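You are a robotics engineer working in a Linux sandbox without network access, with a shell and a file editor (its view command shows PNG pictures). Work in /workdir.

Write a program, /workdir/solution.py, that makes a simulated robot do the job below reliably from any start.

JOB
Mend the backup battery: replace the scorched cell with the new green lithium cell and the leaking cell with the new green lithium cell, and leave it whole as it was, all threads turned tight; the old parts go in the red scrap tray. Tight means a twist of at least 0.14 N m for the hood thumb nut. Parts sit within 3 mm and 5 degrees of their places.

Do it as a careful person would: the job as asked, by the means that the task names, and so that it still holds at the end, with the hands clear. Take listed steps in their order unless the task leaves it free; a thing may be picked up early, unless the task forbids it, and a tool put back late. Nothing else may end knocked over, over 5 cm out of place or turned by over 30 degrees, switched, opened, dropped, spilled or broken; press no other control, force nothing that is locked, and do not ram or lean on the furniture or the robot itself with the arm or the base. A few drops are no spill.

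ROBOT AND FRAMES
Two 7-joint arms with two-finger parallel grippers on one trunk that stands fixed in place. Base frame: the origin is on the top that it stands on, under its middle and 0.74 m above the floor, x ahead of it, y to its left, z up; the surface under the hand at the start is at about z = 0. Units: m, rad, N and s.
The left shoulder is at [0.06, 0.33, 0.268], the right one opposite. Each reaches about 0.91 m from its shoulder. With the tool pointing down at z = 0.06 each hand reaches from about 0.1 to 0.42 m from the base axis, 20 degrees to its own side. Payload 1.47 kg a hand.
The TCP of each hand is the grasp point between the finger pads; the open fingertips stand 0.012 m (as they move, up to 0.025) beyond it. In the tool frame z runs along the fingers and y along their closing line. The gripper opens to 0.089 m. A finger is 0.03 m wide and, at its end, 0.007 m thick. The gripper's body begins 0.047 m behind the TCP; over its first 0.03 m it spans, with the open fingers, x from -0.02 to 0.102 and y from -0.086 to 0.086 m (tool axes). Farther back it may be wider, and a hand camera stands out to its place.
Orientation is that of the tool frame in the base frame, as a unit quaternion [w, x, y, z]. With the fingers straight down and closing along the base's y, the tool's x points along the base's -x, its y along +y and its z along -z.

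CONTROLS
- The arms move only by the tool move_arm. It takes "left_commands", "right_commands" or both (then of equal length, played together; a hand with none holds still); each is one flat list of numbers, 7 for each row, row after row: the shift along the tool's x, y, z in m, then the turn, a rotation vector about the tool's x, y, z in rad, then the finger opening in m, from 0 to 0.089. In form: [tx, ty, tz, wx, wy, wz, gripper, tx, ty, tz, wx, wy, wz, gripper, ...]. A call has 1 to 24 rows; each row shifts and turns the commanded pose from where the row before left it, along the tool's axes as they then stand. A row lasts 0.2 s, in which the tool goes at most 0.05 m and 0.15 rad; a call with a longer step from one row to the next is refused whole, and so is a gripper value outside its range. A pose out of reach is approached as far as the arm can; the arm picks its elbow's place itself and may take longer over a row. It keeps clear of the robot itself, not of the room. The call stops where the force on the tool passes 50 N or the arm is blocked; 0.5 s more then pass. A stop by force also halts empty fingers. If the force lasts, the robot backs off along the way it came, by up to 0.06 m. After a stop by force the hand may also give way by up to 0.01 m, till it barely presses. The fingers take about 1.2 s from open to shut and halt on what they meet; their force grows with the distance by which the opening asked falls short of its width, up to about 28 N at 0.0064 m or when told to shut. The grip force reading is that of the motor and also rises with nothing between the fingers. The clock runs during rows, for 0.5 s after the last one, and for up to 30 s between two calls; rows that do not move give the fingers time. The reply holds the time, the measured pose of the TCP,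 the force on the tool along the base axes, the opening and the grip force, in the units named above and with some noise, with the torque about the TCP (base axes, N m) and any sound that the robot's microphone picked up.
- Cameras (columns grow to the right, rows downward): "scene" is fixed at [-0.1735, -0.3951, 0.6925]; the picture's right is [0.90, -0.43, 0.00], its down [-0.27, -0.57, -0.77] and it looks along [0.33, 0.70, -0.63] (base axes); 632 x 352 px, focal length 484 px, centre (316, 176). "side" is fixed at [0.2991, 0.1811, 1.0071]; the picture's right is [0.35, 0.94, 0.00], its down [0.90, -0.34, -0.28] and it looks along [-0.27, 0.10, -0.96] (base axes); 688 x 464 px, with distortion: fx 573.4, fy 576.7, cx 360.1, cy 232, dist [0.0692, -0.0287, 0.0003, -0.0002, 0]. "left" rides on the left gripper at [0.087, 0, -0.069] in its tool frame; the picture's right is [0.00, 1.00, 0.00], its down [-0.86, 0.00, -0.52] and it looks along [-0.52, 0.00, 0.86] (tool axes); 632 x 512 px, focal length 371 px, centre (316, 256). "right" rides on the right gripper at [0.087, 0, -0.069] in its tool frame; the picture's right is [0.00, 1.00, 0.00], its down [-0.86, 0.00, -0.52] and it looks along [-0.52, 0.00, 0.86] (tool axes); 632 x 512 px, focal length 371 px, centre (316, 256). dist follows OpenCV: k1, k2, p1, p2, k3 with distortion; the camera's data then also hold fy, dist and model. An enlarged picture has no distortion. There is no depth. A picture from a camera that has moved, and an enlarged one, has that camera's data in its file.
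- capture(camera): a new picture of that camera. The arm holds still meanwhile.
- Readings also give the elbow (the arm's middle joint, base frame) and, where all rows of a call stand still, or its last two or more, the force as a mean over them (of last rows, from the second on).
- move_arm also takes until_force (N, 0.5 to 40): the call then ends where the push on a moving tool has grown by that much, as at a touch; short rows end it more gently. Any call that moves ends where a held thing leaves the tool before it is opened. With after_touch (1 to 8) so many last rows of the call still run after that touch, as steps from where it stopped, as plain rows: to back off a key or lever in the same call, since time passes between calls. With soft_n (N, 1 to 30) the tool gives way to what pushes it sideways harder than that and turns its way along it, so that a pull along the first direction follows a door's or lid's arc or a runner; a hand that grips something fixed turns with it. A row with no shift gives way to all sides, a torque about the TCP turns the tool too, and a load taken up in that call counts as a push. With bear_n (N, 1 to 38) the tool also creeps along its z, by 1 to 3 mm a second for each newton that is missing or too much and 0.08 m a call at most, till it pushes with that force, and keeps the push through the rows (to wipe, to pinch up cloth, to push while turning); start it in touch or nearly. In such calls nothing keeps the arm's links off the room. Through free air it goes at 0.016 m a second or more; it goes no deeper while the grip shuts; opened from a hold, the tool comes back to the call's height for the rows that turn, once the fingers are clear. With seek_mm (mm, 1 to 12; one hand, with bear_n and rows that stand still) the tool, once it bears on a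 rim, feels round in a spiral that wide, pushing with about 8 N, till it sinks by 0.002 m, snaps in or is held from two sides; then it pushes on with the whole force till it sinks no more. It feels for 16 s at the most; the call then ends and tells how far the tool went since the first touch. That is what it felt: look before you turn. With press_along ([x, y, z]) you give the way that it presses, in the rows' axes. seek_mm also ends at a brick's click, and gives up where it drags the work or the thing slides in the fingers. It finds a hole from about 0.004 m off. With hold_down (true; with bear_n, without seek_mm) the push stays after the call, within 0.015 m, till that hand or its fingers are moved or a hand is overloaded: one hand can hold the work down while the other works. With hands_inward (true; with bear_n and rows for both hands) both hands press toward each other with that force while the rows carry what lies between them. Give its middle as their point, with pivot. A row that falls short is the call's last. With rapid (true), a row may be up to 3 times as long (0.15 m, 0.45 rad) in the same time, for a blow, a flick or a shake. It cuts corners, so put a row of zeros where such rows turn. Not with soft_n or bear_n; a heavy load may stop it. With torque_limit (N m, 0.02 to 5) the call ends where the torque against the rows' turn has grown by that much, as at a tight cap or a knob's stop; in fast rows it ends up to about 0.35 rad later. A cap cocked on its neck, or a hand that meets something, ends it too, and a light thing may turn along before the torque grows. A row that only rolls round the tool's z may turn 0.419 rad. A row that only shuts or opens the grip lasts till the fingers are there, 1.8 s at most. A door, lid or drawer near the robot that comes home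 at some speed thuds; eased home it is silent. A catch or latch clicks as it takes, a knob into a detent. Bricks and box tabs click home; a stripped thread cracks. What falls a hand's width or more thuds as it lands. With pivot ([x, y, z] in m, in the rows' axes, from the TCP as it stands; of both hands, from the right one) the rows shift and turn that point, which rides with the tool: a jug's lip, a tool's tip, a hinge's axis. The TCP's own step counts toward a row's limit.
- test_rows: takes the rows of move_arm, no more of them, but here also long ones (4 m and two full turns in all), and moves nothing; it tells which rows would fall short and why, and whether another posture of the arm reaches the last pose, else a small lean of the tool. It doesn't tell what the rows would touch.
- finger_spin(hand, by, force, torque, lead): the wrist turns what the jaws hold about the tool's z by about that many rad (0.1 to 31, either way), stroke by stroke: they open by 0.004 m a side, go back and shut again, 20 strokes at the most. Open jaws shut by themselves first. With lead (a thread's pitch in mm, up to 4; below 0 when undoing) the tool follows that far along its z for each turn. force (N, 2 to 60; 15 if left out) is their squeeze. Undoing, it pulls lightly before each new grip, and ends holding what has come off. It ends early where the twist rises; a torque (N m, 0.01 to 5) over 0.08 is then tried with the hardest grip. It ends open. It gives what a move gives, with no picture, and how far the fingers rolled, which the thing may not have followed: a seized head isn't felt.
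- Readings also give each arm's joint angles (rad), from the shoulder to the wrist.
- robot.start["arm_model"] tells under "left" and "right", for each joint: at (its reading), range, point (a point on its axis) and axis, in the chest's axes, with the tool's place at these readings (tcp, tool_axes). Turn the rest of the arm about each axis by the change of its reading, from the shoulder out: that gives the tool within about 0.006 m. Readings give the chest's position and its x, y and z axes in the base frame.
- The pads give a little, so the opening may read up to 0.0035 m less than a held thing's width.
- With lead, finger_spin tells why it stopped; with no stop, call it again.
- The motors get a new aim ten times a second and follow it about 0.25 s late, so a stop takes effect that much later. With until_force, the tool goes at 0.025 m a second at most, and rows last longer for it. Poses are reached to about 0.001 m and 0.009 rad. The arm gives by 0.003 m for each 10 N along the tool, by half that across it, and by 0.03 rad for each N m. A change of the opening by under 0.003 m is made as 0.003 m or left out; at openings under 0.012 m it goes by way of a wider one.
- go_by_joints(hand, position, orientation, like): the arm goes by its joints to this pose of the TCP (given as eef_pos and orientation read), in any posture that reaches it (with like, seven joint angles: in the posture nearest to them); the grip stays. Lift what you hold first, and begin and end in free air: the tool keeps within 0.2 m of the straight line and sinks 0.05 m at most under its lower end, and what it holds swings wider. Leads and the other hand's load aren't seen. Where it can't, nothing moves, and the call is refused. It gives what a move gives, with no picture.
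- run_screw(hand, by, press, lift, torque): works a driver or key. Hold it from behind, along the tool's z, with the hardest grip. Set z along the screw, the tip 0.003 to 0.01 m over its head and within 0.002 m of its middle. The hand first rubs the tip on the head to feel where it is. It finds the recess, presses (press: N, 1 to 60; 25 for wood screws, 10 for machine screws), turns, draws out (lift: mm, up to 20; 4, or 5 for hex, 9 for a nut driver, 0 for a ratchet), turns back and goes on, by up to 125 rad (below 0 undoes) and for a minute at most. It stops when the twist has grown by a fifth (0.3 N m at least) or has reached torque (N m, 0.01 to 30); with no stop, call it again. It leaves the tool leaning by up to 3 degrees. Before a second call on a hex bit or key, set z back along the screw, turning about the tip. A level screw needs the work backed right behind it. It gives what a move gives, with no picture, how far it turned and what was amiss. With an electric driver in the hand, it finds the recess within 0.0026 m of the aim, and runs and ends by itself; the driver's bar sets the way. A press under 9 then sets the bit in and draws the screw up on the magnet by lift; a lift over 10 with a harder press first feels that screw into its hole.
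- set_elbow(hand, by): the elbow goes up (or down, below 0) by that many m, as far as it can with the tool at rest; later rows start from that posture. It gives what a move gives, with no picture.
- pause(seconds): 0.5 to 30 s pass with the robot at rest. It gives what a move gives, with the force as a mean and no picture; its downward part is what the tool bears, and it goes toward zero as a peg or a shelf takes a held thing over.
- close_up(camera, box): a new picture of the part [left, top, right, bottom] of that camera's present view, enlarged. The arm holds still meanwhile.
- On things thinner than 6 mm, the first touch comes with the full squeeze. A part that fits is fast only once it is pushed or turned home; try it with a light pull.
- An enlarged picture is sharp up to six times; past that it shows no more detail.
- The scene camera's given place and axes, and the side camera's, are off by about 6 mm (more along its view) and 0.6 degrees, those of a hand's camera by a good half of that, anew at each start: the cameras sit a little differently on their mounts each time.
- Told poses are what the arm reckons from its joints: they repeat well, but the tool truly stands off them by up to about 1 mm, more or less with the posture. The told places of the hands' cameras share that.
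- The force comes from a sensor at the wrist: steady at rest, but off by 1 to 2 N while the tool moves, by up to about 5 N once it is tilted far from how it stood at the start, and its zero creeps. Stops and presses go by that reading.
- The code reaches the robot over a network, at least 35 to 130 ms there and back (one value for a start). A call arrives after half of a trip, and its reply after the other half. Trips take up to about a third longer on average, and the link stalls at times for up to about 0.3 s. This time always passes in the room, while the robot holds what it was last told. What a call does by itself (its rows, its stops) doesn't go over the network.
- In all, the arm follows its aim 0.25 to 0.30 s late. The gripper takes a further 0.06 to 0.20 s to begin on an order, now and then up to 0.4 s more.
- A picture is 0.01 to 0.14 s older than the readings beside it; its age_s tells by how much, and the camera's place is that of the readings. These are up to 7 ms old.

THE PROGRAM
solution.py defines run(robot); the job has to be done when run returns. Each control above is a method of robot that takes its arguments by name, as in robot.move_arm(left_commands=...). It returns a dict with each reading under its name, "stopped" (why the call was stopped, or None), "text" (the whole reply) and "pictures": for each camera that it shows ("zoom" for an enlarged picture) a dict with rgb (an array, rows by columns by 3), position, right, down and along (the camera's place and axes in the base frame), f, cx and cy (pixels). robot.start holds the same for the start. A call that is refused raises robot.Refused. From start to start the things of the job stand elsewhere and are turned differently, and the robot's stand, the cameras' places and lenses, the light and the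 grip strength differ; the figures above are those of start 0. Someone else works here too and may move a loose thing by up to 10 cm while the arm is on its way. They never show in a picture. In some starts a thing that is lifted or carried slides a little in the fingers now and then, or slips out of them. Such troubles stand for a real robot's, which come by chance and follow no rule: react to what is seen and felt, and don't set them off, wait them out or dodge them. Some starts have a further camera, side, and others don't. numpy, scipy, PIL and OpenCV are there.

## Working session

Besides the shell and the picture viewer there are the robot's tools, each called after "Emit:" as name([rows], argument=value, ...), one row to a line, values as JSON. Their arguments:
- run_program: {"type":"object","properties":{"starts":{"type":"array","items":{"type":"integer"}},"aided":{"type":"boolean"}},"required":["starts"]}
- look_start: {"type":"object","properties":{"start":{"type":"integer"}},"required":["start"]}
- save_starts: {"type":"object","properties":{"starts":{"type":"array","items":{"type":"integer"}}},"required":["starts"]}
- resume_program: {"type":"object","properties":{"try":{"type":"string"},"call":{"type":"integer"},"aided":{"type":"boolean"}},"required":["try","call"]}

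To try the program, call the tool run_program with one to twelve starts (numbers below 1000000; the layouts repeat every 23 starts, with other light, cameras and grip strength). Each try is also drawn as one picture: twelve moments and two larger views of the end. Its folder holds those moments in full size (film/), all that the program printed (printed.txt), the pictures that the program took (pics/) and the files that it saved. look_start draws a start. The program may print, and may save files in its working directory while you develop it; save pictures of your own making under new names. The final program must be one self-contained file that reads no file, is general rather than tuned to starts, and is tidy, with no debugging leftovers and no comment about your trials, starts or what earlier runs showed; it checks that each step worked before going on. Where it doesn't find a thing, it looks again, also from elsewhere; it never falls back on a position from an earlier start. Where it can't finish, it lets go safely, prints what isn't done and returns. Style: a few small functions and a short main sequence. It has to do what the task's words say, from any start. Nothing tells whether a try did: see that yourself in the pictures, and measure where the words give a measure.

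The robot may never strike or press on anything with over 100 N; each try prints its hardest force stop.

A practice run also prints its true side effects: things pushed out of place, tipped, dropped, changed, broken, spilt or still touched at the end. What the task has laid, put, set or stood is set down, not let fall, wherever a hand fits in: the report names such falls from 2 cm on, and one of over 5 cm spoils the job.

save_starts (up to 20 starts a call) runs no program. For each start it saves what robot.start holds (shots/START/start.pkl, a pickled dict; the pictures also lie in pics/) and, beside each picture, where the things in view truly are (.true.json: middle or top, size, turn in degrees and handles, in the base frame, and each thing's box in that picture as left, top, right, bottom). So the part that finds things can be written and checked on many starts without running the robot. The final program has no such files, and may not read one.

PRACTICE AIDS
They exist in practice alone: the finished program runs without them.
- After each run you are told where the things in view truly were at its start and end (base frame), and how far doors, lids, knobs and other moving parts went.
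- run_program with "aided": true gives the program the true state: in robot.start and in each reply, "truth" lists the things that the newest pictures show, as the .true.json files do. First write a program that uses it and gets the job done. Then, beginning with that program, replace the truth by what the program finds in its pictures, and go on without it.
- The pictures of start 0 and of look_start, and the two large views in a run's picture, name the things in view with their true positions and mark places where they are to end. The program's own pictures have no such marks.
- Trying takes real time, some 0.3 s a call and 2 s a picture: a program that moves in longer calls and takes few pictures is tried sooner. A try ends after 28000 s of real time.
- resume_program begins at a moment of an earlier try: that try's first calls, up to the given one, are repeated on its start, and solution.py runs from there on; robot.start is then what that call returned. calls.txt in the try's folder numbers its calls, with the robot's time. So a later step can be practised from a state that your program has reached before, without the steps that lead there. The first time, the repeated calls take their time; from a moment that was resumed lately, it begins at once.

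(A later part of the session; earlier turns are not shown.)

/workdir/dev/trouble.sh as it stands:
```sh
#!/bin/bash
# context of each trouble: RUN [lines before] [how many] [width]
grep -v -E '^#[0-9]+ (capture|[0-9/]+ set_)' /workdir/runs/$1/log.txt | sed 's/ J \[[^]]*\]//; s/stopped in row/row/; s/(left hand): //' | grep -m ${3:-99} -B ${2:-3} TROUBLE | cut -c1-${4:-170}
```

```bash
cd /workdir; dev/trouble.sh 027_start9 5 2 190; echo; dev/trouble.sh 027_start9 4 7 190 | tail -n 18; for r in 3 11 12; do echo == $r; dev/trouble.sh 027_start$r 3 3 170; done; grep -h -E "rings|SLID" runs/027*/log.txt; grep -h between runs/027*/log.txt | sort | awk '{printf "%s ",$2}'
```

```text
#435 594/531 move l 6  p [0.2347, 0.3995, 0.1075] F [0.2, -0.1, 0.6] Tz -0.01 w 0.0348 
confirm new cell 0.676 [0.4830 -0.0413 0.3599] [0.2342 0.3501 0.0646] -60.300
#437 595/532 move l 1  p [0.2348, 0.3996, 0.1075] F [-0.1, -0.1, 0.6] Tz 0.0 w 0.0348 
#440 596/533 move l 3  p [0.2349, 0.35, 0.1078] F [-0.5, 0.0, 1.0] Tz -0.02 w 0.0348 
#441 597/534 move l 4 {'until_force': 4} p [0.2346, 0.3502, 0.1053] F [-0.6, 0.0, 0.5] Tz 0.0 w 0.0348  left hand out of reach, approached as far as the arm can: row 1 (row 1: the arm would 
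TROUBLE the arm stopped: out of reach 
--
#487 658/570 move l 5  p [0.2346, 0.3991, 0.1073] F [-0.2, -0.2, 0.5] Tz 0.0 w 0.0348 
confirm new cell 0.695 [0.2777 -0.1502 -0.3378] [0.2341 0.3499 0.0645] -60.300
#489 660/571 move l 1  p [0.2346, 0.3991, 0.1074] F [-0.1, -0.2, 0.5] Tz 0.0 w 0.0348 
#492 661/572 move l 3  p [0.2349, 0.3508, 0.1078] F [-0.1, 0.5, 0.6] Tz -0.01 w 0.0348 
#493 662/572 move l 5 {'until_force': 4} p [0.2347, 0.35, 0.1042] F [-0.1, -0.4, 0.8] Tz -0.01 w 0.0348  left hand out of reach, approached as far as the arm can: row 1 (row 1: the arm would
TROUBLE the arm stopped: out of reach 

--
confirm new cell 0.688 [0.2563 -0.0810 -0.4276] [0.2343 0.3500 0.0646] -60.300
#650 856/685 move l 1  p [0.2343, 0.4001, 0.1086] F [0.1, 0.1, 0.8] Tz -0.01 w 0.0339 
#653 858/686 move l 3  p [0.2347, 0.35, 0.108] F [-0.3, 0.4, 0.7] Tz 0.0 w 0.0339 
#654 859/686 move l 5 {'until_force': 4} p [0.2346, 0.35, 0.1049] F [-0.2, 0.4, 0.6] Tz -0.01 w 0.0339  left hand out of reach, approached as far as the arm can: row 1 (row 1: the arm would 
TROUBLE the arm stopped: out of reach 
--
#912 1144/864 move l 2 {'until_force': 12} p [0.3304, 0.136, 0.0385] F [-0.5, 0.5, 0.2] Tz -0.02 w 0.0519 
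#915 1148/866 move l 14  p [0.0708, 0.1389, 0.3392] F [-0.3, -0.3, 0.3] Tz -0.01 w 0.0519 
#918 1150/869 move l 10  p [0.2423, 0.0811, 0.3388] F [-0.3, 0.1, 0.1] Tz -0.01 w 0.0519 
confirm battery 0.066 [-4.45 9.96 1.99] [0.1522 0.1206 -0.0000] 76.773
TROUBLE the battery is not where it should be 
--
#990 1248/928 move l 2 {'until_force': 12} p [0.2938, 0.2673, 0.0402] F [-0.2, 0.5, -0.5] Tz -0.01 w 0.0519 
#993 1253/931 move l 19  p [0.0715, 0.1399, 0.3403] F [-0.6, 0.7, -0.1] Tz -0.01 w 0.0519 
#996 1255/933 move l 6  p [0.2425, 0.0821, 0.3395] F [-0.2, 0.0, -0.5] Tz -0.01 w 0.0519 
confirm battery 0.098 [-7.10 3.94 -1.48] [0.1491 0.1142 -0.0019] 71.906
TROUBLE the battery is not where it should be 
== 3
#601 832/662 move l 24 {'until_force': 4} p [0.2488, 0.5437, 0.0276] F [1.5, -0.3, 0.1] Tz 0.0 w 0.0379 
   arrived [-0.51 0.39 0.40 -0.83 -1.82 1.09]
   between 0.253
TROUBLE the board is not between the fingers 
== 11
#771 962/772 move l 11 {'until_force': 4} p [0.2963, 0.3039, 0.0271] F [1.7, 0.7, 0.0] Tz 0.0 w 0.0377 
   arrived [-0.13 0.29 0.42 2.19 3.90 1.73]
   between 0.068
TROUBLE the nut is not between the fingers 
== 12
confirm battery 0.688 [0.4352 -0.0346 0.1838] [0.2733 0.1791 0.0004] 69.284
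   grip new cell 0.421 0.650 [-0.39 -0.39 12.10] -0.010
   SLID [5.80 -0.39 6.90]
TROUBLE the new cell has slid in the fingers 
rings [1.35 0.14 0.20 0.14] [-0.43 0.31 -1.31 0.33] [0.0000 0.0000 0.0000 0.0000]
rings [1.38 0.16 0.21 0.15] [-0.35 0.39 -1.12 0.41] [0.0000 0.0000 0.0000 0.0000]
   SLID [5.80 -0.39 6.90]
rings [1.37 0.16 0.15 0.15] [-0.39 0.30 -1.07 0.41] [0.0000 0.0000 0.0000 0.0000]
rings [1.37 0.16 0.19 0.15] [-0.47 0.33 -1.19 0.31] [0.0000 0.0000 0.0000 0.0000]
rings [0.15 0.21 0.15 1.38] [0.31 -1.20 0.35 -0.44] [0.0000 0.0000 0.0000 0.0000]
rings [1.35 0.15 0.20 0.15] [-0.36 0.36 -1.16 0.30] [0.0000 0.0000 0.0000 0.0000]
   SLID [-0.20 0.22 2.26]
   SLID [-0.23 0.09 4.22]
   SLID [4.30 -0.33 -2.25]
   SLID [14.08 -0.65 5.02]
   SLID [-0.08 0.25 5.65]
0.068 0.253 0.379 0.391 0.405 0.407 0.410 0.414 0.429 0.430 0.431 0.458 0.575 0.577 0.579 0.593 0.599 0.611 0.611 0.613 0.618 0.618 0.619 0.647 0.647 0.650 0.661 0.662 0.663 0.668 0.671 0.673 0.677 0.678 0.683 0.686 0.691 0.695 0.696 0.697 0.699 0.702 0.702 0.704 0.709 0.711 0.713 0.715 0.717 0.717 0.720 0.722 0.723 0.723 0.726 0.726 0.727 0.734 0.735 0.736 0.739 0.740 0.746 0.746 0.749 0.754 0.756 0.762 0.762 0.763 0.768 0.771 0.775 0.779 0.786 0.787 0.788 0.789 0.794 0.794 0.795 0.802 0.803 0.804 0.804 0.816 0.825 0.825 0.826 0.829 0.830 0.831 0.832 0.833 0.834 the the 
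```

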